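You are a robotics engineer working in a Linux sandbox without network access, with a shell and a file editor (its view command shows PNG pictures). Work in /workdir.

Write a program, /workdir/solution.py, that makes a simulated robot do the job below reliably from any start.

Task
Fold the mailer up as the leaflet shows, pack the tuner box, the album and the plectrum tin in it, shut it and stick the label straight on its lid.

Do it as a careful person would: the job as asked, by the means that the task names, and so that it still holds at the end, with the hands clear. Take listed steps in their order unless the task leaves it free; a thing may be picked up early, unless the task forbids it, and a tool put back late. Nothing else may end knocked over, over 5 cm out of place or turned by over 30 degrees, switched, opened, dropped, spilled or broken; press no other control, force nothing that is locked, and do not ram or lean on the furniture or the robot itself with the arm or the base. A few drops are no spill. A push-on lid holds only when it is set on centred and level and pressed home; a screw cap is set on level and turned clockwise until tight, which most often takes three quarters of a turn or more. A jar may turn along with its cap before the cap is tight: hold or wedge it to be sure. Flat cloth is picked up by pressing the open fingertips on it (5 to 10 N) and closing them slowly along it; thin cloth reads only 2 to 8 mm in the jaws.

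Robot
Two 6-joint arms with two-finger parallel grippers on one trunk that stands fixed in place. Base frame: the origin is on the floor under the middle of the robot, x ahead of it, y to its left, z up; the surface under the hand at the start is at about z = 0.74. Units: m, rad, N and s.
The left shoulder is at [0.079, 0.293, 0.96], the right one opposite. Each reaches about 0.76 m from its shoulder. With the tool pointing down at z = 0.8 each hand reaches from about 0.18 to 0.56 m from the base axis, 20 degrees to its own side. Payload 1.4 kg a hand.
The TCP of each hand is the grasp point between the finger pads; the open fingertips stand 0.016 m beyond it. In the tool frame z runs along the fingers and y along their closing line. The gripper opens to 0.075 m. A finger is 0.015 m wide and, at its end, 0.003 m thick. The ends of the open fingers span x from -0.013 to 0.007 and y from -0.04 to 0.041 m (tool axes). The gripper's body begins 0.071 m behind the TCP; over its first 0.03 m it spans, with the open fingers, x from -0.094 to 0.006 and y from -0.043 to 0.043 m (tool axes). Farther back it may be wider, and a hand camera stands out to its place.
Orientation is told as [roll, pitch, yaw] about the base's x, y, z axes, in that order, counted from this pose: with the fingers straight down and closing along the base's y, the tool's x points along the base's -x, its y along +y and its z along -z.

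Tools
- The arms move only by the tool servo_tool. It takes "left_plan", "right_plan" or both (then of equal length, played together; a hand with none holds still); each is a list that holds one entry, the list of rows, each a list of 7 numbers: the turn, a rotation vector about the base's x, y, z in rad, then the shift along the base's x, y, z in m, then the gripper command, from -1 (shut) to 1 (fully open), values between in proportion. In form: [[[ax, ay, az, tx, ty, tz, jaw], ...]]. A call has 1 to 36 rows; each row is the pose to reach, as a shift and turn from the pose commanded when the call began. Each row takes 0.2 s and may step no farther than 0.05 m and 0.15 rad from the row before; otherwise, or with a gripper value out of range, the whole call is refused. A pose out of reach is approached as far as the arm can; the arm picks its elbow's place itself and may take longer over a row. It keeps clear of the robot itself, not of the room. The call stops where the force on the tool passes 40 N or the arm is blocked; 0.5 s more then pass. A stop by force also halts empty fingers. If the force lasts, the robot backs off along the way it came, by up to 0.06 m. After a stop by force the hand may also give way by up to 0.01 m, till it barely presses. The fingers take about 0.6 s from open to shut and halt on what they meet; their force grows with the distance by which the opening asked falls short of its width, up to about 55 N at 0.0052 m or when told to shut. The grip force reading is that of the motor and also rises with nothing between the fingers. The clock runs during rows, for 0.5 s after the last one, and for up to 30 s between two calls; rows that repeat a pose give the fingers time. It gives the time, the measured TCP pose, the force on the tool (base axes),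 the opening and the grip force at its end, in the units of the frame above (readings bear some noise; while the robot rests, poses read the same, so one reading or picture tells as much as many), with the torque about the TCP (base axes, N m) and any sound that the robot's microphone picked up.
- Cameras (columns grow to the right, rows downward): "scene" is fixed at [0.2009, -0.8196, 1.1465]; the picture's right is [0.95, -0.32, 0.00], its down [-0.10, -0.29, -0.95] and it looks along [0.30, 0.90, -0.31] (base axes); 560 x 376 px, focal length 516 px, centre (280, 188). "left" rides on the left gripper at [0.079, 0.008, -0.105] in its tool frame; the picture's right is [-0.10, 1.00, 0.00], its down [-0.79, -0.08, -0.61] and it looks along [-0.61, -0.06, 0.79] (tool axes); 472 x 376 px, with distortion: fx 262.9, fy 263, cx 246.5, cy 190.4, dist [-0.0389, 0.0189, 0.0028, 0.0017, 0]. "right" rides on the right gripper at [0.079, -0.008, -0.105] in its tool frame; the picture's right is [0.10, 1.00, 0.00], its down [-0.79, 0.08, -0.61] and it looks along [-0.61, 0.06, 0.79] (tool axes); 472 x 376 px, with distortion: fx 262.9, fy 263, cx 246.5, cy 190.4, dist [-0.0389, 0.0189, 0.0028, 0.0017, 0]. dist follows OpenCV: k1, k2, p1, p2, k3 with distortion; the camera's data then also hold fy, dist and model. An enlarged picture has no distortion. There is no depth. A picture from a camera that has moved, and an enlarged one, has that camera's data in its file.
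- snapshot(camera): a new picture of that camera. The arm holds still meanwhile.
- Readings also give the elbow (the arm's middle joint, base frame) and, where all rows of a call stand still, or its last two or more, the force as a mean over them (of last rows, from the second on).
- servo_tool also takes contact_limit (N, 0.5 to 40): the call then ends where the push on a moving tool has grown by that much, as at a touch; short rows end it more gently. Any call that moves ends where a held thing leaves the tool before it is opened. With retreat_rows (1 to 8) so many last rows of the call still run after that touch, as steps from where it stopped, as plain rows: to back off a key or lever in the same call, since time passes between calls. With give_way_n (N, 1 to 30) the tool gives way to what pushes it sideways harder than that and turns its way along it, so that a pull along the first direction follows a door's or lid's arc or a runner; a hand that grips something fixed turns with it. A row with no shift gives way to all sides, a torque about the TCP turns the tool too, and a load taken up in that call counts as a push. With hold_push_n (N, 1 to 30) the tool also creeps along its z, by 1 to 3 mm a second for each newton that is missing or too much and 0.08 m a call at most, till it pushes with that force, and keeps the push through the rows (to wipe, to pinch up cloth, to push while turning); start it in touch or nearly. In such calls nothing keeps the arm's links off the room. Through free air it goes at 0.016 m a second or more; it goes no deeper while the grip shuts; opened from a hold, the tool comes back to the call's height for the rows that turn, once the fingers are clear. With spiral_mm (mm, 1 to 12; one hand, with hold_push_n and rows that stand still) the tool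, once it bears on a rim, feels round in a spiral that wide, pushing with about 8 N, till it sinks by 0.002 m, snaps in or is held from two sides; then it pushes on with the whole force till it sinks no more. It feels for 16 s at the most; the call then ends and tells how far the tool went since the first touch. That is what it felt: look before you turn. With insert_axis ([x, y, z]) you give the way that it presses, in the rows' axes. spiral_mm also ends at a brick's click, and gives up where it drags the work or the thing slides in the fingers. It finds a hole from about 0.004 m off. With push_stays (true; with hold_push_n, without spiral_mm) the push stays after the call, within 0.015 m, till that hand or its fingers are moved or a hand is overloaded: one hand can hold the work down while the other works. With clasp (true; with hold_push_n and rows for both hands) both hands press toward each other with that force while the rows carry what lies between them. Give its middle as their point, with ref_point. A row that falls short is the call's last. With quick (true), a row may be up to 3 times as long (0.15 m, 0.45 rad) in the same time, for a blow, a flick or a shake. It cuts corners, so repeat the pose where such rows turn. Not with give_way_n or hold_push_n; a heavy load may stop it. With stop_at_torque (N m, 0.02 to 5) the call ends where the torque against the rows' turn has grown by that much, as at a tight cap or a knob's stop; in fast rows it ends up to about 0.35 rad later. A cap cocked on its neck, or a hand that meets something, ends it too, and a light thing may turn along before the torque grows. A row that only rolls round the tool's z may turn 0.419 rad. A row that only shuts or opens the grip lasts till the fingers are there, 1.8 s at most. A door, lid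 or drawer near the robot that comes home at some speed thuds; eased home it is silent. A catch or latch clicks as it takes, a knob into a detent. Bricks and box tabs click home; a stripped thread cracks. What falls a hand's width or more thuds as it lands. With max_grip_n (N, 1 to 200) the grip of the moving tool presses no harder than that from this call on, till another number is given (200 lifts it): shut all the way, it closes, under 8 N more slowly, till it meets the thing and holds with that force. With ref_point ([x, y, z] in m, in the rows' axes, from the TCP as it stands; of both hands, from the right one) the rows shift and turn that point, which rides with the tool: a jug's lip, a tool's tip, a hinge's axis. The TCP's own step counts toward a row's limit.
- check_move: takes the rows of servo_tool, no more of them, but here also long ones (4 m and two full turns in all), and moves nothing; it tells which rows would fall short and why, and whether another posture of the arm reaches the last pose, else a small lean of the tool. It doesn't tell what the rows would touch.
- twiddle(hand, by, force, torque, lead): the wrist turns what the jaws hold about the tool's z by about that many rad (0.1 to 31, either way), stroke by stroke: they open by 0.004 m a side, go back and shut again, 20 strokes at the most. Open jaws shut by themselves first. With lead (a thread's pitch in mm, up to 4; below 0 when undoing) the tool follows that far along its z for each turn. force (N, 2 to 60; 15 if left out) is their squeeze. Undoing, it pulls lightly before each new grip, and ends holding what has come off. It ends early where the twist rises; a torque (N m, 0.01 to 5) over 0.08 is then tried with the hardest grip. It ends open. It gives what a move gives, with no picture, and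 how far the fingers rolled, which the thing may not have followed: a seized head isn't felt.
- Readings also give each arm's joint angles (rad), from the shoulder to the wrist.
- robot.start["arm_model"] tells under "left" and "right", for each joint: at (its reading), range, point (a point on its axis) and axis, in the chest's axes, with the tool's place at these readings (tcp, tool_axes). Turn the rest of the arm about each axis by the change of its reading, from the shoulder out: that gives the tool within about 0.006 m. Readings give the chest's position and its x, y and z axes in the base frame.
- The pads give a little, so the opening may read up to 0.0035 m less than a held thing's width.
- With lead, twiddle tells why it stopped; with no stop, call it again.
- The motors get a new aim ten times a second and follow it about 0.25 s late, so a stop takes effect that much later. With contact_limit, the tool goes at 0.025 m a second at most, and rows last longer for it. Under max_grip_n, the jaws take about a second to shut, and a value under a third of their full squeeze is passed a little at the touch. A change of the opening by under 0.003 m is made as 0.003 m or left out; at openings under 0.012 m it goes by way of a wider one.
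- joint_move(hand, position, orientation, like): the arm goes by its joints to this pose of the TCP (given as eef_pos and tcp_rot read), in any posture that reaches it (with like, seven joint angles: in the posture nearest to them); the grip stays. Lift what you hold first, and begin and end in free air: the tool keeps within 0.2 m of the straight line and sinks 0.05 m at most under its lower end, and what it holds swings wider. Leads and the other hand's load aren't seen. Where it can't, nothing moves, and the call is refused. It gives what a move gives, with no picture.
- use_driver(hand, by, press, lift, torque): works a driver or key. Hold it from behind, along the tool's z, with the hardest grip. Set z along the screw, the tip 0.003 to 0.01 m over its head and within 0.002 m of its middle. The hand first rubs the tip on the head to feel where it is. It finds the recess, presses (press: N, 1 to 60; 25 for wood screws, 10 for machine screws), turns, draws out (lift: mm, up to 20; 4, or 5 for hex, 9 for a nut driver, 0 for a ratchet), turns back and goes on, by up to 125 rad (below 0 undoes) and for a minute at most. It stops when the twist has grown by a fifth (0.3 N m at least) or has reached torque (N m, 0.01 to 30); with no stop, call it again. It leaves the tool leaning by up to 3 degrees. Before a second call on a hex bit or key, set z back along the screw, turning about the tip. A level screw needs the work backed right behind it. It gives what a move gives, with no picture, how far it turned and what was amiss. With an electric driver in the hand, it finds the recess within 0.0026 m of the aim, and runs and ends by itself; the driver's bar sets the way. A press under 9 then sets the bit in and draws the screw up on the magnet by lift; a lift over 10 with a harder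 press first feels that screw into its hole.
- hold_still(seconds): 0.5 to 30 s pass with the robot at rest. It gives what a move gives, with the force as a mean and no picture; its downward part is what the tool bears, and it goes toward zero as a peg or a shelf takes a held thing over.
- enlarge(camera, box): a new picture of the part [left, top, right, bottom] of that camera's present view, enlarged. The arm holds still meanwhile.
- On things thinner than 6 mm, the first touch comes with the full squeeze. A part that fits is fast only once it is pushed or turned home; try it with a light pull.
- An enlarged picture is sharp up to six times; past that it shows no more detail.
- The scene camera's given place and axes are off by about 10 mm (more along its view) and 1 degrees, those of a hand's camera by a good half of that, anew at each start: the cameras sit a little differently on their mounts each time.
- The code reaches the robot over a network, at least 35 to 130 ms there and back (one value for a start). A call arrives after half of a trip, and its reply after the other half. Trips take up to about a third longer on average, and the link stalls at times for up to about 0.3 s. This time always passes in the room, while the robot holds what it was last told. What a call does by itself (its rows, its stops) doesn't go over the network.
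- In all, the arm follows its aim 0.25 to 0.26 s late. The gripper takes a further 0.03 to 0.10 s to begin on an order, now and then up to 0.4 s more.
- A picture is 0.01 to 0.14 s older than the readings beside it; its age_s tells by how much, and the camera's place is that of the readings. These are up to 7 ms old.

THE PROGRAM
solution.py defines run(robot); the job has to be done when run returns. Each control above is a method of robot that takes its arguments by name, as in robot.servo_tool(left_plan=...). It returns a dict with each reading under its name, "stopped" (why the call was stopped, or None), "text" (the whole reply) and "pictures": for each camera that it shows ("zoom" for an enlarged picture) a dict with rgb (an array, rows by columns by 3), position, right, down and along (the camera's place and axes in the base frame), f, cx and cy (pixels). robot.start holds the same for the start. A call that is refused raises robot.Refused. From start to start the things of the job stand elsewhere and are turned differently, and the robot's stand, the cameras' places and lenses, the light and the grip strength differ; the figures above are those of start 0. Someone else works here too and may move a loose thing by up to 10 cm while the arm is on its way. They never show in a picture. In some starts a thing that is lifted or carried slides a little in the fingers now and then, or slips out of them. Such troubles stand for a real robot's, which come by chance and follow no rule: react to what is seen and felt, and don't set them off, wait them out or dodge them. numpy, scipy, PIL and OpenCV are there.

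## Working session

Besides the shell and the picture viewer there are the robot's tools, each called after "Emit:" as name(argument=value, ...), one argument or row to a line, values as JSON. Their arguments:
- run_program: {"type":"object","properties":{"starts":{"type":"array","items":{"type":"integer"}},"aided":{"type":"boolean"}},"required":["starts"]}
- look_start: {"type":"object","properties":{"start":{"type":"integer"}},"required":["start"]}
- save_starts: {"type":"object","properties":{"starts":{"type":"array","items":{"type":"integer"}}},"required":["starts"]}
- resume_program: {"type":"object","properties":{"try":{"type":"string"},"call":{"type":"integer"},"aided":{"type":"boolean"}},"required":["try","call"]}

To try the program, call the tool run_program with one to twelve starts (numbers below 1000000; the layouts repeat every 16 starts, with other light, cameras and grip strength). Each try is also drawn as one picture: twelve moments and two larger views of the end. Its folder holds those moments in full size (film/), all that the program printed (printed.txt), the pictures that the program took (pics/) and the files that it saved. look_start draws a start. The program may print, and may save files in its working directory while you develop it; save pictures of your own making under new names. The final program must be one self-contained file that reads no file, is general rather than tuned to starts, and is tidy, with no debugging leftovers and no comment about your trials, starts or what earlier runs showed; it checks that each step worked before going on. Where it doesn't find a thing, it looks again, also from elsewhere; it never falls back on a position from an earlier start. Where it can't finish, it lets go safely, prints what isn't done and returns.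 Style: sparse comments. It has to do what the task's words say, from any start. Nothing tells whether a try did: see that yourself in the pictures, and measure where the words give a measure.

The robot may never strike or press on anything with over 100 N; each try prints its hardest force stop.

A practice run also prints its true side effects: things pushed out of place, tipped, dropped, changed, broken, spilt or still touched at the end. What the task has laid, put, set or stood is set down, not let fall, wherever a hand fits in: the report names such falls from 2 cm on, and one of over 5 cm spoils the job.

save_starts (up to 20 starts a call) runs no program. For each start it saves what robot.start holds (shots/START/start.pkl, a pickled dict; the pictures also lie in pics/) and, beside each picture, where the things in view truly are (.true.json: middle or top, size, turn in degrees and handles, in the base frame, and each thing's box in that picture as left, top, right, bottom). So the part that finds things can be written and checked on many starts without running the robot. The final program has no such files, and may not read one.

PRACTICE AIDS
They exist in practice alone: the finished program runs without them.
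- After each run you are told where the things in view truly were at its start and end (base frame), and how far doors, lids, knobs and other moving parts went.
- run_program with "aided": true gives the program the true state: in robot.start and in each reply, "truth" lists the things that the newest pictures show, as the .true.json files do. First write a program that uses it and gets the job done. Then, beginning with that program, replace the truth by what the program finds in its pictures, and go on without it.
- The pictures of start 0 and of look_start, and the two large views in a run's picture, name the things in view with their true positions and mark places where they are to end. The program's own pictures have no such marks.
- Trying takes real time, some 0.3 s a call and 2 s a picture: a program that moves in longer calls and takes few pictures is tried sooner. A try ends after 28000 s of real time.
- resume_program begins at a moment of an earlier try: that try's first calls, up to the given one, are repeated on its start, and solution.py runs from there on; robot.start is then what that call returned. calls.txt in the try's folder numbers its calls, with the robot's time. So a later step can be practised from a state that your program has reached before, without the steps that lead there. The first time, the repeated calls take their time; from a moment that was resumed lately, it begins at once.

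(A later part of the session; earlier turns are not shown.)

```bash
cd /workdir && cat src/job.py src/main.py src/dev.py
```

```text
class Job(Label):
    """The steps of the job. Each begins and ends with the hands clear, so that it can be done over."""

    def degrees(self, name):
        return self.angles[name] / D

    def expect(self, **angles):
        self.angles.update(radians(**angles))

    def lock(self, **angles):
        self.expect(**angles)
        self.locked |= set(angles)

    def finish(self, *arms):
        self.park(*arms)
        self.look(0.012, **self.loose)

    def open_off(self, arm, opening=0.03, back=0.06):
        self.move({arm: Way(opening=opening, push=NO_PUSH)}, hold=2)
        self.move({arm: Way(shift(arm.goal, -back * arm.goal[:3, 2]))})

    def steady(self, holder, *plans):
        """Takes the front wall, clear of the other hand's plans."""
        plan = self.steady_plan(holder, np.vstack([NOTHING] + [p.swept() for p in plans]))
        self.approach(plan)
        self.follow(plan, (1, 2))
        self.move({holder: Way()}, hold=3)
        require(holder.width > 0.0008, "the front wall was missed")
        self.follow(plan, [3], loaded=False)
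        self.expect(front=90)

    def take_station(self, edge=0.0):
        """Slides the mailer by its front wall to where it is handiest."""
        goal = self.best_station(self.edge - edge)
        distance, angle = gap(self.M, goal)
        if distance < 0.016 and angle < 5 * D:
            return
        arm = self.right if self.M[1, 3] < 0.04 else self.left
        self.steady(arm)
        for _ in range(3):
            self.move({arm: Way(goal @ inv(self.M) @ arm.goal, speed=0.012)})
            self.M = goal
            self.look(0.016)
            distance, angle = gap(self.M, goal)
            if distance < 0.009 and angle < 3 * D:
                break
        self.open_off(arm)
        self.park(arm)
        self.look(front=(66, 99))

    def prise_front(self):
        """Lifts the front wall's edge off the table; the left hand stays on the mailer."""
        L, R = self.left, self.right
        prise = self.prise_plan(R, "front", (-0.129, -0.06), (-1, 0), 30)
        swept = np.vstack([prise.swept(), self.front_plan(R, 12).swept(slice(0, 11))])
        for _ in range(4):
            if self.degrees("front") < 5.5:
                self.take_edge(prise)
            hold = self.plan_hold(L, [(0.03, 0.02), (0.03, 0.05)], self.things(front=90 * D), swept, self.way(-1, 0) * 5)
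            self.hold(hold)
            if self.degrees("front") < 5.5:
                self.work(R, [Way(push=self.way(1, 0) * 9 - HOLD * Z)])
                self.move({R: Way()}, hold=2, max_grip_n=17)
                for way in self.roll_edge(prise):
                    self.work(R, [way])
                self.work(R, [Way(push=-HOLD * Z)])
                self.leave_edge(R)
                self.look(0.004, front=(0, 30))
            if self.degrees("front") >= 5.5:
                return hold
            self.let_up(hold)
        raise Failed("the front wall stays flat")

    def raise_front(self):
        L, R = self.left, self.right
        self.loose = dict(front=(0, 105), fear_l=(-24, 9), fear_r=(-24, 9))
        if self.degrees("front") > 76:
            return
        hold = self.prise_front()
        plan = self.front_plan(R, self.degrees("front"), self.occupied(L))
        poses = self.approach(plan)
        self.land(R, poses[1])
        T = shift(poses[2], self.way(1, 0) * 0.002)
        T[2, 3] = R.at[2, 3] - 0.002
        self.move({R: Way(T, speed=0.004)})
        self.follow(plan, range(2, 11), 0.006)
        self.move({R: Way()}, hold=3)
        require(R.width > 0.0008, "the front wall was missed")
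        self.let_up(hold)
        self.park(L)
        self.follow(plan, range(11, 16), 0.005)
        self.robot.hold_still(seconds=20)
        self.follow(plan, (14, 13, 12, 11))
        self.open_off(R)
        self.expect(front=87)
        self.finish(R)
        require(self.degrees("front") > 70, "the front wall doesn't stand")

    def lift_wing(self, plan):
        """Tips the mailer by its front wall, so that a fingertip gets under the lid's wing."""
        L, R = self.left, self.right
        poses = self.approach(plan)
        self.land(L, poses[1])
        down = R.goal
        self.move({R: Way(turn(self.way(1, 0), down[:3, 3], 1.5 * D) @ turn(self.way(0, 1), self.spot(0.316, 0), 7 * D) @ down, speed=0.01)})
        T = poses[2].copy()
        T[2, 3] = L.at[2, 3] - 0.001
        self.move({L: Way(T, speed=0.005)})
        self.move({R: Way(down, speed=0.01)})
        self.open_off(R, 0.02)

    def raise_back(self):
        L, R = self.left, self.right
        self.loose = dict(back=(0, 105), lid=(-15, 24), wing_l=(-24, 24), bear_l=(-24, 9), bear_r=(-24, 9))
        if self.degrees("back") > 45:
            return
        self.take_station(0.05)
        plan = self.back_plan(L)
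        swing = np.vstack([self.things(back=a * D) for a in (10, 45, 70, 90, 104)])
        hold = self.plan_hold(R, [(-0.01, 0.0), (-0.02, -0.015)], swing, plan.swept(slice(0, 12)), self.way(1, 0) * 2)
        self.steady(R)
        self.lift_wing(plan)
        self.hold(hold, 15)
        before = self.M
        self.look(back=(0, 18), wing_l=(0, 30))
        plan.poses = [self.M @ inv(before) @ T for T in plan.poses]
        self.follow(plan, range(3, 11))
        self.move({L: Way()}, hold=3)
        require(L.width > 0.0008, "the lid's wing was missed")
        self.expect(back=105, wing_l=0)
        self.follow(plan, (11, 12))
        self.let_up(hold)
        self.park(R)
        self.follow(plan, range(13, 17))
        self.robot.hold_still(seconds=30)
        self.follow(plan, (15, 14, 13, 12, 17), 0.01, False)
        self.open_off(L, 0.06, 0.07)
        self.expect(back=87, lid=0)
        self.finish(L)
        require(self.degrees("back") > 55, "the back wall doesn't stand")

    def fold_front_ears(self):
        self.loose = dict(front=(66, 96), fear_l=(-15, 111), fear_r=(-15, 111))
        self.take_station()
        arms = self.left, self.right
        first = self.front_ear_plan(self.left, self.front_ear_plan(self.right).swept(slice(2, 3)))
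        plans = {self.left: first, self.right: self.front_ear_plan(self.right, first.swept(slice(6, 7)))}
        for a in arms:
            self.approach(plans[a])
            self.follow(plans[a], [1])
        self.move({a: Way(plans[a].poses[2], 0.0) for a in arms}, hold=3)
        require(all(a.width > 0.0008 for a in arms), "a front ear was missed")
        for a in arms:
            self.follow(plans[a], range(3, 10))
            self.robot.hold_still(seconds=4)
            self.follow(plans[a], (8, 7, 6))
        self.move({a: Way(opening=0.02) for a in arms}, hold=2)
        self.move({a: Way(shift(a.goal, -0.05 * a.goal[:3, 2])) for a in arms})
        self.expect(fear_l=88, fear_r=88)
        self.finish(*arms)
        require(min(self.degrees("fear_l"), self.degrees("fear_r")) > 70, "the front ears aren't in")

    def fold_back_ear(self, arm):
        k, ear = arm.side, "bear_" + NAME[arm.side]
        self.loose = {"back": (51, 99), ear: (-15, 120)}
        if self.degrees(ear) > 78:
            return
        self.take_station()
        plan = self.back_ear_plan(arm)
        hold = self.plan_hold(self.other(arm), [(0.0, -k * 0.03), (0.0, -k * 0.05), (0.01, -k * 0.065)], self.things(), plan.swept(), self.way(0, k))
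        self.approach(plan)
        self.hold(hold, 16)
        n = len(plan.Q)
        self.follow(plan, range(1, n))
        self.robot.hold_still(seconds=4)
        self.follow(plan, range(n - 2, max(n - 8, 0), -1), loaded=False)
        self.move({arm: Way(shift(arm.goal, -0.06 * arm.goal[:3, 2]))})
        self.expect(**{ear: 90})
        self.let_up(hold)
        self.finish(hold.arm, arm)
        require(self.degrees(ear) > 72, "a back ear isn't in")

    def stand_back(self):
        arm = self.left
        plan = self.upright_plan(arm)
        self.approach(plan)
        self.follow(plan, (1, 2))
        self.move({arm: Way()}, hold=3)
        self.follow(plan, (3, 4))
        self.robot.hold_still(seconds=15)
        self.follow(plan, (5, 6))
        self.expect(back=87)
        self.park(arm)
        self.look(back=(60, 99), lid=(-15, 24))
        require(self.degrees("back") > 78, "the back wall leans")

    def roll_side(self, plan):
        """Tips the mailer to get under a side wall, pushes the wall up and rolls its inner half over."""
        arm, poses, k = plan.arm, plan.poses, plan.arm.side
        holder = self.other(arm)
        down = holder.goal
        tip = turn(self.way(k, 0), self.spot(0, -k * 0.108), 4.5 * D) @ turn(self.way(0, 1), self.spot(0.0665, 0), 4 * D)
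        self.follow(plan, [1])
        self.move({holder: Way(tip @ down, speed=0.004)})
        self.follow(plan, [2], 0.005)
        self.move({holder: [Way(down, speed=0.004), Way(push=-STEADY * Z)], arm: Way(poses[3], push=plan.aims[3].push, speed=0.004)})
        self.follow(plan, range(4, len(poses) - 3), 0.005)

    def crimp_side(self, plan, clicks):
        """Squeezes the inner wall flat and strokes it down until its tabs click into the floor."""
        arm = plan.arm
        self.follow(plan, [-3], 0.005)
        for stroke in range(4):
            self.follow(plan, [-2], 0.005, max_grip_n=200)
            self.move({arm: Way()}, hold=4)
            self.move({arm: Way()}, hold=2, max_grip_n=14 + 2 * stroke)
            self.move({arm: [Way(push=-(10 + 2 * stroke) * Z), Way(plan.poses[-1], speed=0.002)]})
            self.move({arm: Way(push=NO_PUSH)})
            arm.rest()
            self.move({arm: Way(opening=0.016)}, hold=1, max_grip_n=200)
            if self.clicks > clicks:
                return
            self.move({arm: Way(plan.poses[-2])})
        raise Failed("a side wall didn't click home")

    def fold_side(self, arm):
        holder, n = self.other(arm), NAME[arm.side]
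        outer, top, inner = "outer_" + n, "top_" + n, "inner_" + n
        self.loose = {outer: (0, 93), top: (0, 102), inner: (0, 111)}
        self.take_station()
        if "back" not in self.locked:
            self.stand_back()
        rolled = self.degrees(top) + self.degrees(inner) > 150
        plan = self.side_plan(arm, rolled)
        self.steady(holder, plan)
        self.approach(plan)
        clicks = self.clicks
        if rolled:
            self.move({holder: Way(push=-STEADY * Z)})
        else:
            self.roll_side(plan)
        self.expect(**{outer: 90, top: 77, inner: 101})
        self.crimp_side(plan, clicks)
        self.lock(front=90, back=89.5, **{outer: 89.6, top: 80, inner: 99.5, "fear_" + n: 89.6, "bear_" + n: 89.6})
        self.open_off(arm)
        self.open_off(holder)
        self.finish(holder, arm)

    def fold_tuck(self, arm):
        plan = self.tuck_plan(arm)
        self.approach(plan)
        self.follow(plan, (1, 2))
        self.move({arm: Way()}, hold=3)
        require(arm.width > 0.0008, "the tuck flap was missed")
        self.follow(plan, range(3, 9))
        self.robot.hold_still(seconds=5)
        self.follow(plan, (7, 6, 5, 9, 10))
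        self.expect(tuck=66)
        self.park(arm)
        self.look(tuck=(0, 99), lid=(-24, 15))

    def fold_wing(self, arm):
        wing, holder = "wing_" + NAME[arm.side], self.other(arm)
        self.loose = {"lid": (-24, 24), "tuck": (0, 99), wing: (-9, 129)}
        self.take_station()
        self.steady(holder, self.tuck_plan(arm), self.wing_plan(arm))
        self.move({holder: Way(push=-STEADY * Z)})
        if self.degrees("tuck") < 50:
            self.fold_tuck(arm)
        plan = self.wing_plan(arm)
        self.approach(plan)
        self.follow(plan, range(1, 13), 0.006)
        self.robot.hold_still(seconds=3)
        self.follow(plan, [13])
        self.expect(**{wing: 95})
        self.park(arm)
        self.open_off(holder)
        self.finish(holder)
        require(self.degrees(wing) > 78 and self.degrees("tuck") > 50, "the lid's flaps don't stay folded")

    def close_lid(self):
        self.loose = dict(lid=(-12, 96), tuck=(51, 99))
        if self.degrees("lid") < 75:
            self.take_station()
            pairs = []
            for arm in (self.left, self.right):
                stop = self.stop_plan(self.other(arm))
                plan = self.close_plan(arm, stop.swept(slice(1, 2)))
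                pairs.append((plan, self.stop_plan(stop.arm, plan.swept())))
            plan, stop = min(pairs, key=lambda p: p[0].cost + p[1].cost)
            arm = plan.arm
            self.land(stop.arm, self.approach(stop)[1])
            self.move({stop.arm: Way(push=-10 * Z)})
            self.approach(plan)
            for k in range(1, 14):
                self.move({arm: Way(plan.poses[k], plan.aims[k].opening, plan.aims[k].push, 0.005)})
            self.lift_off(arm, shift(arm.goal, 0.06 * Z))
            self.expect(lid=90, tuck=90)
            self.park(arm)
            self.let_up(stop)
            self.finish(stop.arm)
            require(self.degrees("lid") > 75, "the lid isn't shut")
        depth = self.dab(self.left, [(-0.05, 0.0)], 0.0, 12)
        self.expect(lid=90, tuck=89)
        self.finish(self.left)
        require(depth < 0.006 and self.degrees("lid") > 77, "the lid isn't shut")
        self.lock(lid=90.8, tuck=88.7, wing_l=92, wing_r=92)
        self.look()

    def let_go(self):
        """Sets down what is carried, opens both hands and takes them away."""
        for arm in self.arms.values():
            if np.abs(arm.q - PARK).max() < 0.2:
                continue
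            arm.lever = np.zeros(3)
            self.move({arm: Way(push=NO_PUSH)})
            arm.rest(False)
            if arm is self.carrier:
                self.land(arm, pose(arm.goal[:3, :3], [*arm.goal[:2, 3], TABLE + 0.006]))
            self.move({arm: Way(opening=min(max(arm.width + 0.02, 0.03), 0.075))}, hold=2, max_grip_n=200)
            self.move({arm: Way(shift(arm.goal, 0.02 * Z - 0.04 * arm.goal[:3, 2]))})
        self.carrier = None
        self.park(self.left, self.right)

    def attempt(self, step, *args):
        """Does a step, and does it over where it fails; gives the trouble that remains."""
        trouble = None
        for _ in range(4):
            try:
                if trouble:
                    self.let_go()
                    if self.M is not None:
                        self.look(0.024, **self.loose)
                self.loose = {}
                return step(*args)
            except (Failed, self.robot.Refused) as e:
                trouble = e
        return trouble

    def steps(self):
        L, R = self.left, self.right
        return [("find the blank", self.survey), ("find the things", self.overview), ("make room", self.make_room),
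                ("raise the front wall", self.raise_front), ("raise the back wall", self.raise_back),
                ("fold the front ears in", self.fold_front_ears),
                ("fold the left back ear in", self.fold_back_ear, L), ("fold the right back ear in", self.fold_back_ear, R),
                ("lock the left side", self.fold_side, L), ("lock the right side", self.fold_side, R),
                ("pack the tuner box", self.pack, "tuner box", -0.042, 0.0), ("pack the album", self.pack, "album", -0.036, 0.018),
                ("pack the plectrum tin", self.pack, "plectrum tin", 0.046, 0.0),
                ("fold the tuck flap and the left wing", self.fold_wing, L), ("fold the right wing", self.fold_wing, R),
                ("shut the lid", self.close_lid), ("stick the label on", self.stick_label), ("smooth the label", self.smooth_label)]


def run(robot):
    job = Job(robot)
    steps = job.steps()
    for k, (_, step, *args) in enumerate(steps):
        trouble = job.attempt(step, *args)
        if trouble:
            job.attempt(job.let_go)
            print("Stopped because %s. Not done: %s." % (trouble, ", ".join(s[0] for s in steps[k:])))
            return
    print("The mailer is packed, shut and labelled.")


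import pickle, base64, zlib, copy
np.set_printoptions(suppress=True,linewidth=200)
_f=[]
def log(*a):
    if not _f: _f.append(open('log.txt','w'))
    _f[0].write(' '.join(map(str,a))+'\n'); _f[0].flush()
SHORT={'front wall':'front','back wall':'back','lid':'lid','tuck flap':'tuck'}
for _s in ('left','right'):
    for _a,_b in (('outer wall','outer'),('wall top','top'),('inner wall','inner'),('front ear','fear'),('back ear','bear'),('lid wing','wing'),('wing','wing')):
        SHORT[_s+' '+_a]=_b+'_'+_s[0]
def tangles(truth):
    d={SHORT.get(t['name'][7:],t['name'][7:]):t['now'] for t in truth or [] if 'now' in t}; n={t['name']:t for t in truth or []}
    if 'back' not in d and 'lid' in d and 'mailer' in n:
        p=app(inv(truthM(truth)),n['mailer lid']['centre']); d['back']=round(np.arctan2(p[2]-MID,p[0]-0.0665)/D-d['lid']*0.507,1)
    return d
def truthM(t):
    t={x['name']:x for x in t}; m=t['mailer']
    return pose(rv(Z*(m['yaw']+90)*D),[*m['centre'][:2],0.74])
class Tap:
    def __init__(s,robot,n=0): s.r=robot; s.n=n; s.start=robot.start; s.Refused=robot.Refused; s.truth=robot.start.get('truth'); s.b=None; s.keep=True; s.time=0
    def __getattr__(s,k):
        f=getattr(s.r,k)
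        def g(**kw):
            r=f(**kw); s.n+=1
            s.truth=r.get('truth',s.truth); s.time=r.get('time_s',s.time)
            if r.get('stopped'): log('  !! call',s.n,'stopped:',str(r['stopped'])[:150])
            for l in r['text'].split('\n'):
                if any(w in l.lower() for w in('sound','heard','click','thud','out of reach')) and k!='check_move': log('  !! call',s.n,l[:200])
            if r.get('pictures') and s.keep and k in('snapshot','enlarge'):
                pickle.dump(dict(n=s.n,kw=kw,pic=next(iter(r['pictures'].values())),truth=r.get('truth'),state=state_of(s.b) if s.b else None),open('shot%04d.pkl'%s.n,'wb'))
            return r
        return g
def plain(o):
    if isinstance(o,View): return ('View',{k:(v.name if k=='arm' and v else v) for k,v in o.__dict__.items() if k not in('rgb','im','yellow','blocked')})
    if isinstance(o,dict) and any(isinstance(v,View) for v in o.values()): return ('Views',{k:plain(v)[1] for k,v in o.items()})
    if isinstance(o,dict) and any(isinstance(v,Block) for v in o.values()): return ('Blocks',{k:v.__dict__ for k,v in o.items()})
    return o
def state_of(b):
    d={k:plain(v) for k,v in b.__dict__.items() if k not in('robot','arms','left','right','reply','sights')}
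    d['reply']={k:v for k,v in b.reply.items() if k not in('pictures','truth')}
    d['arms']={h:dict(a.__dict__,chain=a.chain.__dict__) for h,a in b.arms.items()}
    d['n']=getattr(b.robot,'n',0)
    return copy.deepcopy(d)
def restore(d,robot=None,cls=None):
    cls=cls or globals().get('Job',World)
    b=cls.__new__(cls); b.clicks=0; b.loose={}; b.locked=set(); b.carrier=None; b.__dict__.update(d); b.arms={}
    for h,x in d['arms'].items():
        a=Arm.__new__(Arm); a.lever=np.zeros(3); a.__dict__.update(x); a.chain=Chain.__new__(Chain); a.chain.__dict__.update(x['chain']); b.arms[h]=a
    b.left,b.right=b.arms['left'],b.arms['right']
    for k,v in d.items():
        if isinstance(v,tuple) and v and isinstance(v[0],str) and v[0]=='View':
            w=View.__new__(View); w.__dict__.update(v[1]); w.arm=b.arms.get(w.arm); setattr(b,k,w)
        if isinstance(v,tuple) and v and isinstance(v[0],str) and v[0]=='Views':
            o={}
            for n,x in v[1].items():
                w=o[n]=View.__new__(View); w.__dict__.update(x); w.arm=b.arms.get(w.arm)
            setattr(b,k,o)
        if isinstance(v,tuple) and v and isinstance(v[0],str) and v[0]=='Blocks': setattr(b,k,{n:Block(**x) for n,x in v[1].items()})
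    for n in PANELS: b.angles.setdefault(n,0.0)
    if robot is not None: b.robot=Tap(robot,d['n']); b.robot.b=b
    return b
def begin(robot):
    if 'STATE' in globals(): return restore(pickle.loads(zlib.decompress(base64.b64decode(STATE))),robot)
    t=Tap(robot); t.b=globals().get('Job',World)(t); return t.b
def save(b,name):
    pickle.dump(state_of(b),open(name+'.state','wb')); log('== saved',name,'call',b.robot.n,'t',b.robot.time)
def tshow(b,tag=''):
    t=b.robot.truth or []
    log('   ',b.robot.n,tag,changed(b),*[(x['centre'],x['yaw'],x['tilt']) for x in t if x['name']=='mailer'])
_last={}
def changed(b):
    t=tangles(b.robot.truth); d={k:v for k,v in t.items() if abs(v-_last.get(k,0))>0.9}; _last.update(d); return d
def mshow(b,a,tag=''):
    M=b.M; f=lambda T:(app(inv(M),T[:3,3])*1000).round(1)
    log(b.robot.n,tag,a.name[0],'goal',f(a.goal),'at',f(a.at),'rot',(M[:3,:3].T@logr(a.at[:3,:3]@a.goal[:3,:3].T)/D).round(1),'F',(M[:3,:3].T@a.force).round(1),'w',a.width,changed(b))
def zoom(b,P,w=0.2,tag=''):
    v=b.zoom('scene',[app(b.M,P)],w/3); tshow(b,tag); return v

def gauge(b,truth=None):
    """ties truth to the robot's frame"""
    b.G=b.M@inv(truthM(truth or b.robot.truth)); cheat(b,b.robot.start.get('truth') or []); cheat(b)
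def cheat(b,truth=None):
    truth=b.robot.truth if truth is None else truth
    for t in truth:
        T=b.G@pose(rv(Z*t.get('yaw',0)*D),[*t.get('centre',[0,0])[:2],TABLE])
        if t['name']=='mailer': b.M=b.G@truthM(truth)
        if t['name'] in('tuner box','album','plectrum tin'): b.items[t['name']]=Block(T,t['size'])
        if t['name']=='label' and not len(b.fixed):
            if (T[0,1]<0): T=T@pose(rv(Z*np.pi),[0,0,0])
            b.fixed=np.vstack([Block(T@pose(np.eye(3),[0,0.026,0]),[0.12,0.118,0.075]).points(),Block(T@pose(np.eye(3),[0,0,0.073]),[0.076,0.114,0.002]).points()]); b.label=T
    b.angles.update({k:v*D for k,v in tangles(truth).items()})
def peek(b,P=(0.02,0,0.07),w=0.75,tag=''):
    zoom(b,P,w,tag); cheat(b)

_send=Body.send; _t=[]
def _traced(b,rows,**o):
    r=_send(b,rows,**o)
    if not _t: _t.append(open('trace.txt','w'))
    if b.M is not None:
        f=lambda T:(app(inv(b.M),T[:3,3])*1000).round(1); g=lambda v:(b.M[:3,:3].T@v).round(1)
        for h in rows:
            a=b.arms[h]; print(b.robot.n,h[0],'goal',f(a.goal),'at',f(a.at),'cmd',f(a.cmd),'push',g(a.push),'F',g(a.force),'w',a.width,'q',(a.q/D).round(1),{k:v for k,v in tangles(b.robot.truth).items() if abs(v)>0.7},file=_t[0],flush=True)
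    return r
Body.send=_traced

def steps(b,p,keys,tag,**o):
    for k in keys:
        ok=b.follow(p,k if isinstance(k,(list,range)) else [k],**o); mshow(b,p.arm,(tag,k))
        if not ok: raise Failed(tag)

_look=World.look; _seen={}
_pic=World.picture
def _picture(b,*a):
    v=_pic(b,*a); t=b.robot.truth if hasattr(b.robot,'n') else None
    if t: _seen.update(tangles(t)); _seen.update({'M':truthM(t)} if any(x['name']=='mailer' for x in t) else {})
    return v
World.picture=_picture
def _logged_look(b,*a,**k):
    _seen.clear(); M0=b.M; f=_look(b,*a,**k); e=''
    if 'M' in _seen and hasattr(b,'G'):
        T=b.G@_seen['M']; e=((f.M-T)[:2,3]*1000).round(1),round(logr(f.M[:3,:3]@T[:3,:3].T)[2]/D,1)
    log('  look',b.robot.n,len(f.views),'share %.2f'%f.share,'moved',(app(inv(M0),f.M[:3,3])[:2]*1000).round(),round(logr(f.M[:3,:3]@M0[:3,:3].T)[2]/D,1),'err',*e,
        ' '.join('%s %d/%s(%.1f)'%(n,round(a/D),_seen.get(n),f.support[n]) for n,a in f.angles.items() if n in k or abs(a/D-_seen.get(n,a/D))>4))
    return f
World.look=_logged_look

def tcheck(b):
    """own estimates against the truth, in mm and degrees"""
    T={t['name']:t for t in (b.robot.start.get('truth') or [])}; T.update({t['name']:t for t in b.robot.truth or []}); o=[]
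    for n,P in [(n,i.T) for n,i in b.items.items()]+[('label',b.label)]:
        if n in T and P is not None:
            t=b.G@pose(rv(Z*(T[n]['yaw']+90*(n=='label'))*D),T[n]['centre']); o.append('%s %s %.0f'%(n[:5],((P-t)[:2,3]*1000).round(),((yaw_of(P)-yaw_of(t))/D+90)%180-90))
    log('  check',*o)
def where(M): return '(%.3f %.3f %.0f)'%(M[0,3],M[1,3],yaw_of(M)/D)

# ---- whole-job logging
VERB=False
def DEV(*a):
    log('    ',*[round(x,2) if isinstance(x,float) else x for x in a])
_plan=Hands.plan
def _logged_plan(b,arm,choices,smooth):
    import sys
    p=_plan(b,arm,choices,smooth); who=sys._getframe(1).f_code.co_name
    if max(p.costs)>12 or VERB: log('    plan',who,arm.name[0],p.choice,np.round(p.costs).astype(int))
    return p
Hands.plan=_logged_plan
_route=route
def route(arm,*a):
    Q,least=_route(arm,*a)
    if least<0.006: log('    route',arm.name[0],round(least,3))
    return Q,least
_sight=Hands.sight; _refine=Fit.refine; _fits=[]
def _logged_refine(f,*a,**k):
    _refine(f,*a,**k); _fits[:]=[f]
Fit.refine=_logged_refine
def _logged_sight(b,arm):
    M0=b.M; near=app(inv(M0),arm.at[:3,3])*[1,1,0]; S=_sight(b,arm); d=(app(S,near)-app(M0,near))*1000
    if _fits[0].share<0.55 or np.abs(d).max()>6 or VERB: log('    sight',b.robot.n,arm.name[0],round(_fits[0].share,2),d.round(1))
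    return S
Hands.sight=_logged_sight
_init=Failed.__init__
def _failed(e,*a): log('  FAILED:',*a); Exception.__init__(e,*a)
Failed.__init__=_failed
_held=Label.see_held_label
def _logged_held(b,arm,root,sag):
    r=_held(b,arm,root,sag); E=inv(ROOT)@r[0]; log('    held label',(E[:3,3]*1000).round(1),(logr(E[:3,:3])/D).round(1),round(r[1],2),round(r[2],2)); return r
Label.see_held_label=_logged_held
def truth_line(b):
    t={x['name']:x for x in b.robot.truth or []}; o=[]
    if 'mailer' in t:
        T=truthM(b.robot.truth); o.append(where(T))
        for n in (*ITEMS,'label'):
            if n in t:
                p=app(inv(T),t[n]['centre'])*1000
                if np.abs(p[:2]).max()<130: o.append('%s %s %.0f/%s'%(n[:5],p.round().astype(int),(t[n]['yaw']-yaw_of(T)/D+90)%180-90,t[n].get('tilt')))
    return ' '.join(o)
def drive(robot,last=99,tries=None):
    b=begin(robot); b.__dict__.setdefault('k',0); steps=b.steps()
    while b.k<min(len(steps),last+1):
        what,step,*args=steps[b.k]
        if tries==1:
            try: b.loose={}; trouble=step(*args)
            except Failed as e: trouble=e
        else: trouble=b.attempt(step,*args)
        if b.k==0 and robot.start.get('truth'): b.G=b.M@inv(truthM(robot.start['truth']))
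        if trouble: log('STOPPED at',b.k,what,trouble); print('STOPPED at',b.k,what,trouble); b.picture('scene'); return b
        b.k+=1; pickle.dump(state_of(b),open('s%02d.state'%b.k,'wb')); log('== %d %s | call %d t %.0f |'%(b.k,what,b.robot.n,b.robot.time),truth_line(b))
    print('DONE',b.k); return b
```

```bash
cd /workdir && cat src/base.py src/motion.py src/hands.py
```

```text
import re

import numpy as np
import cv2
from scipy.spatial.transform import Rotation as Rot
from scipy.optimize import least_squares

X, Y, Z = np.eye(3)
DOWN = np.diag([-1.0, 1.0, -1.0])
D = np.pi / 180


def rv(v):
    return cv2.Rodrigues(np.asarray(v, float))[0]


def logr(R):
    return Rot.from_matrix(R).as_rotvec()


def unit(v):
    v = np.asarray(v, float)
    return v / np.linalg.norm(v)


def pose(R, p):
    T = np.eye(4)
    T[:3, :3], T[:3, 3] = R, p
    return T


def inv(T):
    return pose(T[:3, :3].T, -T[:3, :3].T @ T[:3, 3])


def app(T, P):
    return np.asarray(P, float) @ T[:3, :3].T + T[:3, 3]


def turn(axis, point, angle):
    R = rv(np.asarray(axis, float) * angle)
    return pose(R, np.asarray(point, float) - R @ point)


class Chain:
    """Forward and inverse kinematics of one arm."""

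    def __init__(self, model, chest):
        self.idx = [i for i, a in enumerate(model["axis"]) if np.linalg.norm(a) > 0.5]
        self.axis = [unit(model["axis"][i]) for i in self.idx]
        self.point = [np.array(model["point"][i]) + chest for i in self.idx]
        self.q0 = np.array(model["at"])[self.idx]
        self.lo, self.hi = np.array(model["range"])[self.idx].T
        U, _, V = np.linalg.svd(np.array(model["tool_axes"]).T)
        self.T0 = pose(U @ V, np.array(model["tcp"]) + chest)

    def fk(self, q, jac=False):
        T, axes, points = np.eye(4), [], []
        for a, p, d in zip(self.axis, self.point, q - self.q0):
            axes.append(T[:3, :3] @ a)
            points.append(app(T, p))
            T = T @ turn(a, p, d)
        T = T @ self.T0
        if not jac:
            return T
        axes, points = np.array(axes), np.array(points)
        return T, np.vstack([np.cross(axes, T[:3, 3] - points).T, axes.T]), points

    def batch(self, Q):
        """Turns, tip places, joint points and joint axes for many postures."""
        R, t, points, axes = np.eye(3)[None], np.zeros((len(Q), 3)), [], []
        for a, p, d in zip(self.axis, self.point, (Q - self.q0).T[..., None, None]):
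            K = np.array([[0, -a[2], a[1]], [a[2], 0, -a[0]], [-a[1], a[0], 0]])
            points.append(R @ p + t)
            R = R @ (np.eye(3) + np.sin(d) * K + (1 - np.cos(d)) * (K @ K))
            axes.append(R @ a)
            t = points[-1] - R @ p
        return R @ self.T0[:3, :3], R @ self.T0[:3, 3] + t, np.stack(points, 1), np.stack(axes, 1)

    def ik(self, T, q=None, margin=0.03):
        q = (self.q0 if q is None else q).copy()
        w = np.array([1, 1, 1, 0.2, 0.2, 0.2])
        for _ in range(60):
            F, J, _ = self.fk(q, True)
            e = w * np.r_[T[:3, 3] - F[:3, 3], logr(T[:3, :3] @ F[:3, :3].T)]
            if np.linalg.norm(e) < 2e-5:
                break
            J = J * w[:, None]
            dq = np.linalg.solve(J.T @ J + (1e-5 + 0.02 * np.linalg.norm(e)) * np.eye(6), J.T @ e)
            q = np.clip(q + dq / max(1, np.abs(dq).max() / 0.4), self.lo + margin, self.hi - margin)
        return q, np.linalg.norm(e)


SIDES = ("left", "right")
LAG = np.array([0.006, 0.028, 0.019, 0.025, 0.021, 0.020])  # rad a joint trails by friction
KP = np.array([80.0, 80.0, 80.0, 10.0, 10.0, 10.0])  # N m / rad
SAG = np.array([0, 0, 0.14, 0.33, 0.06, 0]) * D  # rad / N m
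FLEX = np.array([0.12, 0.1, 0.08, 0.25, 0.4, 0]) * D  # rad / N m under a push
LASH = np.array([0.13, 0.1, 0.06, 0.1, 0.12, 0.25]) * D
TIP = 0.016
NO_PUSH = np.zeros(3)


def tool(z, x, p):
    """Fingertip pose at p with the fingers along z and the camera's side toward x."""
    z = unit(z)
    x = unit(np.asarray(x, float) - z * np.dot(x, z))
    return pose(np.c_[x, np.cross(z, x), z], p)


def shift(T, d):
    return pose(T[:3, :3], T[:3, 3] + d)


def blend(A, B, t):
    w = logr(B[:3, :3] @ A[:3, :3].T)
    return pose(rv(w * t) @ A[:3, :3], A[:3, 3] + t * (B[:3, 3] - A[:3, 3]))


def gap(A, B):
    return np.linalg.norm(A[:3, 3] - B[:3, 3]), np.linalg.norm(logr(A[:3, :3] @ B[:3, :3].T))


TO_TIP = pose(np.eye(3), [0, 0, TIP])


class Arm:
    """One arm. Poses are those of the fingertips; at and goal are true ones, cmd is the motors' own."""

    def __init__(self, name, start):
        self.name = name
        self.side = 1 if name == "left" else -1
        self.chain = Chain(start["arm_model"][name], np.array(start["chest position"]))
        self.chain.T0 = self.chain.T0 @ TO_TIP
        self.zero = np.zeros(6)  # joint zero errors
        self.mount = np.zeros(6)  # camera mount error
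        self.lead = np.zeros(6)  # how far each joint's friction is taken up, -1 to 1
        self.push = NO_PUSH
        self.lever = np.zeros(3)  # where on the hand the push acts
        self.read(start)
        self.opening = self.width
        self.rebase()

    def bend(self, q, lead):
        """What sag and backlash add to the joint readings."""
        T, J, p = self.chain.fk(q, True)
        masses = [(1.0, (p[2] + p[3]) / 2, 3), (0.5, p[4], 4), (0.4, p[5], 5), (0.7, app(T, [-0.04, 0, -0.12]), 6)]
        load = [sum(m * 9.8 * np.cross(c - p[j], -Z) @ J[3:, j] for m, c, k in masses if k > j) for j in range(6)]
        return SAG * load - LASH * np.clip(lead, -1, 1) - FLEX * self.torques(T, J)

    def torques(self, T, J):
        return J.T @ np.r_[self.push, np.cross(T[:3, :3] @ self.lever, self.push)]

    def read(self, r):
        R = Rot.from_euler("xyz", r[self.name + "_tcp_rot"]).as_matrix() @ DOWN
        self.reported = pose(R, r[self.name + "_eef_pos"]) @ TO_TIP
        q = np.array(r[self.name + "_joint angles"])[self.chain.idx]
        self.q_motor = self.chain.ik(self.reported, q, 0)[0]
        self.q = self.q_motor + self.zero + self.bend(self.q_motor, self.lead)
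        self.at = self.chain.fk(self.q)
        self.force = np.array(r[self.name + "_ft_force"])
        self.width = r[self.name + "_width"]

    def rebase(self, cmd=None):
        self.cmd, self.goal, self.q_goal = self.reported if cmd is None else cmd, self.at, self.q
        self.lead, self.push = np.zeros(6), NO_PUSH

    def rest(self, keep_turn=True):
        """Takes the place where the tips have met something as the goal."""
        self.goal = pose((self.goal if keep_turn else self.at)[:3, :3], self.at[:3, 3])
        self.q_goal, self.lead = self.chain.ik(self.goal, self.q)[0], np.zeros(6)

    def command(self, T, push):
        """The command that brings the tips to T, allowing for friction and for the push wanted."""
        q, _ = self.chain.ik(T, self.q_goal)
        self.lead = np.clip(self.lead + (q - self.q_goal) / 0.003, -1, 1)
        self.goal, self.q_goal, self.push = T, q, push
        return self.aim()

    def aim(self):
        T, J, _ = self.chain.fk(self.q_goal, True)
        q = self.q_goal - self.zero - self.bend(self.q_goal, self.lead) + LAG * self.lead + self.torques(T, J) / KP
        return self.chain.fk(np.clip(q, self.chain.lo + 0.015, self.chain.hi - 0.015))

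    def correction(self):
        e = np.clip(self.q_goal - self.q, -0.03, 0.03)
        ahead = self.lead * LAG
        new = np.where(e * ahead > 0, ahead + e, np.sign(e) * LAG * 0.8)
        self.lead = np.where(np.abs(e) > [0.0012, 0.002, 0.002, 0.004, 0.004, 0.008], new, ahead) / LAG
        return self.aim()

    def solids(self, q=None, width=None):
        """Convex pieces that make up the hand, then those of the arm."""
        T, _, p = self.chain.fk(self.q if q is None else q, True)
        hand = [app(T, s) for s in hand_solids(self.width if width is None else width)]
        links = [(p[0] - 0.03 * Z, p[1], 0.05), (p[1], p[2], 0.045), (p[2], p[3], 0.045), (p[3], p[4], 0.042), (p[4], p[5], 0.04)]
        return hand, [np.vstack([a + r * BALL, b + r * BALL]) for a, b, r in links]


def slab(x0, x1, y0, y1, z):
    return [(x, y, z) for x in (x0, x1) for y in (y0, y1)]


BALL = np.array([unit(np.subtract(p, 1)) for p in np.ndindex(3, 3, 3) if p != (1, 1, 1)])
FINGER = [(0, -0.006, 0.003), (-0.027, -0.031, 0.008), (-0.051, -0.052, 0.018), (-0.067, -0.094, 0.026), (-0.085, -0.094, 0.029)]


def hand_solids(width):
    out = []
    for s in (-1, 1):
        cuts = [slab(x, 0.006, s * width / 2, s * (width / 2 + t), z) for z, x, t in FINGER]
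        out += [a + b for a, b in zip(cuts, cuts[1:])]
    half = max(0.046, width / 2 + 0.03)
    out.append(slab(-0.098, 0.006, -half, half, -0.085) + slab(-0.098, 0.006, -0.046, 0.046, -0.11))
    out.append(slab(-0.095, -0.014, -0.03, 0.03, -0.11) + slab(-0.075, -0.014, -0.03, 0.03, -0.17))
    out.append(slab(-0.02, 0.11, -0.02, 0.02, -0.115) + slab(-0.02, 0.11, -0.02, 0.02, -0.15))
    return [np.array(s) for s in out]


class Way:
    """A waypoint: pose, jaw opening and push on the surroundings; None keeps the last."""

    def __init__(self, T=None, opening=None, push=None, speed=0.03):
        self.T, self.opening, self.push, self.speed = T, opening, push, speed


class Body:
    """Both arms, moved by waypoints."""

    def __init__(self, robot):
        self.robot = robot
        self.arms = {h: Arm(h, robot.start) for h in SIDES}
        self.left, self.right = self.arms["left"], self.arms["right"]
        self.reply = robot.start
        self.clicks = 0

    def send(self, rows, again=2, **options):
        """Plays rows of commands; after a stop by force it takes them up again that many times."""
        count = len(next(iter(rows.values())))
        for a in range(0, count, 36):
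            plans, first = {}, {h: self.arms[h].cmd for h in rows}
            for h, part in rows.items():
                arm, part = self.arms[h], part[a:a + 36]
                C = arm.cmd @ inv(TO_TIP)
                plans[h + "_plan"] = [[
                    [*map(float, logr(T[:3, :3] @ C[:3, :3].T)), *map(float, (T @ inv(TO_TIP) - C)[:3, 3]),
                     float(np.clip(w / 0.0375 - 1, -1, 1))] for T, w in part]]
                arm.cmd = part[-1][0]
            self.reply = self.robot.servo_tool(**plans, **options)
            self.clicks += self.reply["text"].count("click")
            for arm in self.arms.values():
                arm.read(self.reply)
            short = re.findall(r"(left|right) hand out of reach.*?\(row (\d+):.*?short by ([\d.]+) m", self.reply["text"])
            stop = re.search(r"row (\d+).*(left the tool|force on the tool)", self.reply["stopped"] or "")
            if stop and (again or "left" in stop[2]):
                still = {h: [(arm.cmd, arm.opening)] for h, arm in self.arms.items() if h not in rows}
                for arm in self.arms.values():
                    arm.cmd = arm.reported
                if still:
                    self.play(still)
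                done = a + min(int(stop[1]), count - a - 1)
                return self.play({h: part[done:] for h, part in rows.items()}, again=again - ("force" in stop[2]), **options)
            if self.reply["stopped"]:
                for arm in self.arms.values():
                    arm.rebase()
                return False
            if short:
                k = min(int(row) for _, row, _ in short)
                for h in rows:
                    A, B = (first[h], *[T for T, _ in rows[h][a:]])[k - 1:k + 1]
                    left = sum(float(d) for g, row, d in short if g == h and int(row) == k)
                    self.arms[h].rebase(blend(B, A, min(1.0, left / (gap(A, B)[0] + 1e-6))))
                return False
        return True

    def play(self, rows, **options):
        """Sends commands, with rows put in where a step would be too long."""
        last = {h: self.arms[h].cmd for h in rows}
        out = {h: [] for h in rows}
        for i in range(len(next(iter(rows.values())))):
            steps = [gap(last[h] @ inv(TO_TIP), rows[h][i][0] @ inv(TO_TIP)) for h in rows]
            n = int(max(max(d / 0.047, a / 0.14) for d, a in steps)) + 1
            for h in rows:
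                T, w = rows[h][i]
                out[h] += [(blend(last[h], T, (k + 1) / n), w) for k in range(n)]
                last[h] = T
        return self.send(out, **options)

    def move(self, ways, hold=0, **options):
        """ways maps arms to waypoints; the arms' n-th waypoints are reached together."""
        ways = {a: w if isinstance(w, list) else [w] for a, w in ways.items()}
        rows = {a.name: [] for a in ways}
        for i in range(max(map(len, ways.values()))):
            legs, n = {}, 1
            for a, ws in ways.items():
                w = ws[i] if i < len(ws) else Way()
                T = a.goal if w.T is None else w.T
                push = a.push if w.push is None else np.asarray(w.push, float)
                d, ang = gap(a.goal, T)
                n = max(n, int(np.ceil(max(d / w.speed, ang / 0.12, np.linalg.norm(push - a.push) / 3) - 1e-6)))
                legs[a] = (a.goal, T, a.push, push, a.opening)
                a.opening = a.opening if w.opening is None else w.opening
            for a, (A, B, f, g, was) in legs.items():
                for t in np.arange(1, n + 1) / n:
                    rows[a.name].append((a.command(blend(A, B, t), f + t * (g - f)), was + t * (a.opening - was)))
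        for h in rows:
            rows[h] += rows[h][-1:] * hold
        return self.play(rows, **options)

    def settle(self, *arms, tol=0.0012, tries=3):
        for _ in range(tries):
            off = [a for a in arms if gap(a.at, a.goal)[0] > tol]
            if not off:
                break
            self.play({a.name: [(a.correction(), a.opening)] for a in off})

    def resync(self, arm):
        """In free air: if the hand is far from where it was sent, gives the motors an absolute command."""
        distance, angle = gap(arm.at, arm.goal)
        if distance < 0.017 and angle < 0.08:
            return False
        arm.rebase()
        try:
            self.reply = self.robot.joint_move(hand=arm.name, position=self.reply[arm.name + "_eef_pos"], orientation=self.reply[arm.name + "_tcp_rot"],
                                               like=self.reply[arm.name + "_joint angles"])
        except self.robot.Refused:
            return True
        arm.read(self.reply)
        return True


PARK = np.array([17, -24, 92, 82, 76, -86]) * D  # high to the side, with the camera on the work
HOLD = 20.0  # N with which a hand holds the mailer down


def ramp(x, xs, ys):
    return float(np.interp(x, xs, ys))


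class Hands(World):
    """Planned moves among the things on the table."""

    def __init__(self, robot):
        super().__init__(robot)
        self.fixed = NOTHING  # points of the label feeder
        self.items, self.label = {}, None
        self.carrier = None  # the arm that holds an item

    def other(self, arm):
        return self.right if arm is self.left else self.left

    def spot(self, u, v, z=0.0):
        return app(self.M, [u, v, z])

    def way(self, u, v, z=0.0):
        return self.M[:3, :3] @ unit([u, v, z])

    def frame(self, name, **angles):
        return self.M @ panel_poses({**self.angles, **angles})[name]

    def things(self, skip=(), **angles):
        poses = panel_poses({**self.angles, **angles})
        card = [app(self.M @ poses[n], P) for n, P in PANEL_POINTS.items() if n not in skip]
        P = np.vstack(card + [self.fixed] * ("feeder" not in skip) + [item.points() for n, item in self.items.items() if n not in skip])
        return P[P[:, 2] > TABLE + 0.005]

    def occupied(self, arm):
        """The points that an arm's motors are told to take up."""
        return arm_points(arm, motor_angles(arm, arm.q_goal[None], arm.push)[0], arm.opening)

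    def travel(self, arm, q, opening=None, room=0.025):
        """Goes to a posture through free air."""
        opening = arm.opening if opening is None else opening
        for _ in range(3):
            self.resync(arm)
            Q, _ = route(arm, arm.q_goal, q, max(opening, arm.opening, arm.width), self.things(), self.occupied(self.other(arm)), room)
            done = self.move({arm: [Way(arm.chain.fk(p), opening, NO_PUSH, 0.035) for p in between(Q, 2)[1:]]}, again=0)
            if done and gap(arm.at, arm.goal)[0] < 0.017:
                return
        raise Failed("the way was blocked")

    def park(self, *arms):
        for a in arms:
            if np.abs(a.q - PARK).max() > 0.1:
                self.travel(a, PARK)

    def watch(self, arm, point, way, distance):
        """Points a hand's camera at a place, along that way."""
        camera = nudge(self.lenses[arm.name].on_hand, arm.mount)
        ray = camera[:3, :3] @ unit([0, -0.25, 1])
        aim = Aim(point, camera[:3, 3] + distance * ray, [(ray, unit(way), 6)], 0.075, things=self.things(),
                  other=self.occupied(self.other(arm)), firm=0.1, room=0.04, touch=False)
        self.travel(arm, self.plan(arm, [[aim]], 1).Q[0], 0.075)

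    def land(self, arm, T):
        """Comes down from just above T until the tips rest on what lies there."""
        self.move({arm: Way(shift(T, 0.009 * Z), speed=0.005)})
        self.settle(arm)
        self.move({arm: Way(shift(T, -0.004 * Z), speed=0.003)})
        arm.rest()

    def lift_off(self, arm, T):
        self.move({arm: Way(push=NO_PUSH)})
        arm.rest()
        self.move({arm: Way(T, speed=0.02)})

    def let_up(self, hold):
        self.lift_off(hold.arm, hold.poses[0])

    def plan_hold(self, arm, spots, things, other, brace=NO_PUSH):
        """Where and how a hand can press the mailer down, clear of the other hand's work."""
        choices, lean = [], self.way(0.15, -0.5 * arm.side, -1)
        for p in spots:
            down = Aim(self.spot(*p, THICK), leans=[(Z, lean, 2)], push=brace - HOLD * Z, things=things, other=other)
            above = Aim(down.at + 0.03 * Z - 0.02 * lean, leans=down.leans, things=self.things(), touch=False, room=0.01)
            choices.append([above, down])
        return self.plan(arm, choices, 8)

    def hold(self, plan, force=HOLD):
        arm = plan.arm
        self.travel(arm, plan.Q[0], 0.0)
        self.land(arm, plan.poses[1])
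        self.move({arm: Way(push=-force * Z)})

    def work(self, arm, ways, **options):
        """Moves one hand; if the other holds the mailer down, it leans against the push."""
        holder = self.other(arm)
        if holder.push[2] > -5:
            return self.move({arm: ways}, **options)
        push, brace = arm.push, []
        for w in ways:
            push = push if w.push is None else np.asarray(w.push, float)
            brace.append(Way(push=holder.push * Z - 0.75 * push * [1, 1, 0]))
        return self.move({arm: ways, holder: brace}, **options)

    def sight(self, arm):
        """Where this hand's camera sees the mailer."""
        view = self.picture(arm.name)
        fit = Fit([view], self.M, self.angles, self.locked)
        fit.refine((14, 9, 5, 3, 3), {n: 4 * D for n, a in self.angles.items() if a > 0.3}, 0.015)
        near = app(inv(self.M), arm.at[:3, 3]) * [1, 1, 0]
        seen = shift(fit.M, app(view.T @ fit.camera(0) @ fit.M, near) - app(fit.M, near))
        if fit.share < 0.35:
            return self.look(0.016).M
        self.M = fit.M
        return seen

    def approach(self, plan):
        """Goes to a plan's first posture and gives its poses, moved to where this hand sees the mailer."""
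        arm = plan.arm
        self.travel(arm, plan.Q[0], plan.aims[0].opening)
        self.settle(arm, tol=0.002, tries=2)
        moved = self.sight(arm) @ inv(plan.M)
        distance, angle = gap(moved @ plan.poses[1], plan.poses[1])
        require(distance < 0.03 and angle < 12 * D, "the mailer has moved")
        plan.poses, plan.M = [moved @ T for T in plan.poses], moved @ plan.M
        return plan.poses

    def plan(self, arm, choices, smooth):
        plan = Plan(arm, choices, smooth=smooth)
        plan.M = self.M
        return plan

    def follow(self, plan, keys, speed=0.008, loaded=True, **options):
        ways = [Way(plan.poses[k], plan.aims[k].opening, plan.aims[k].push * loaded, speed) for k in keys]
        return self.work(plan.arm, ways, **options)
```

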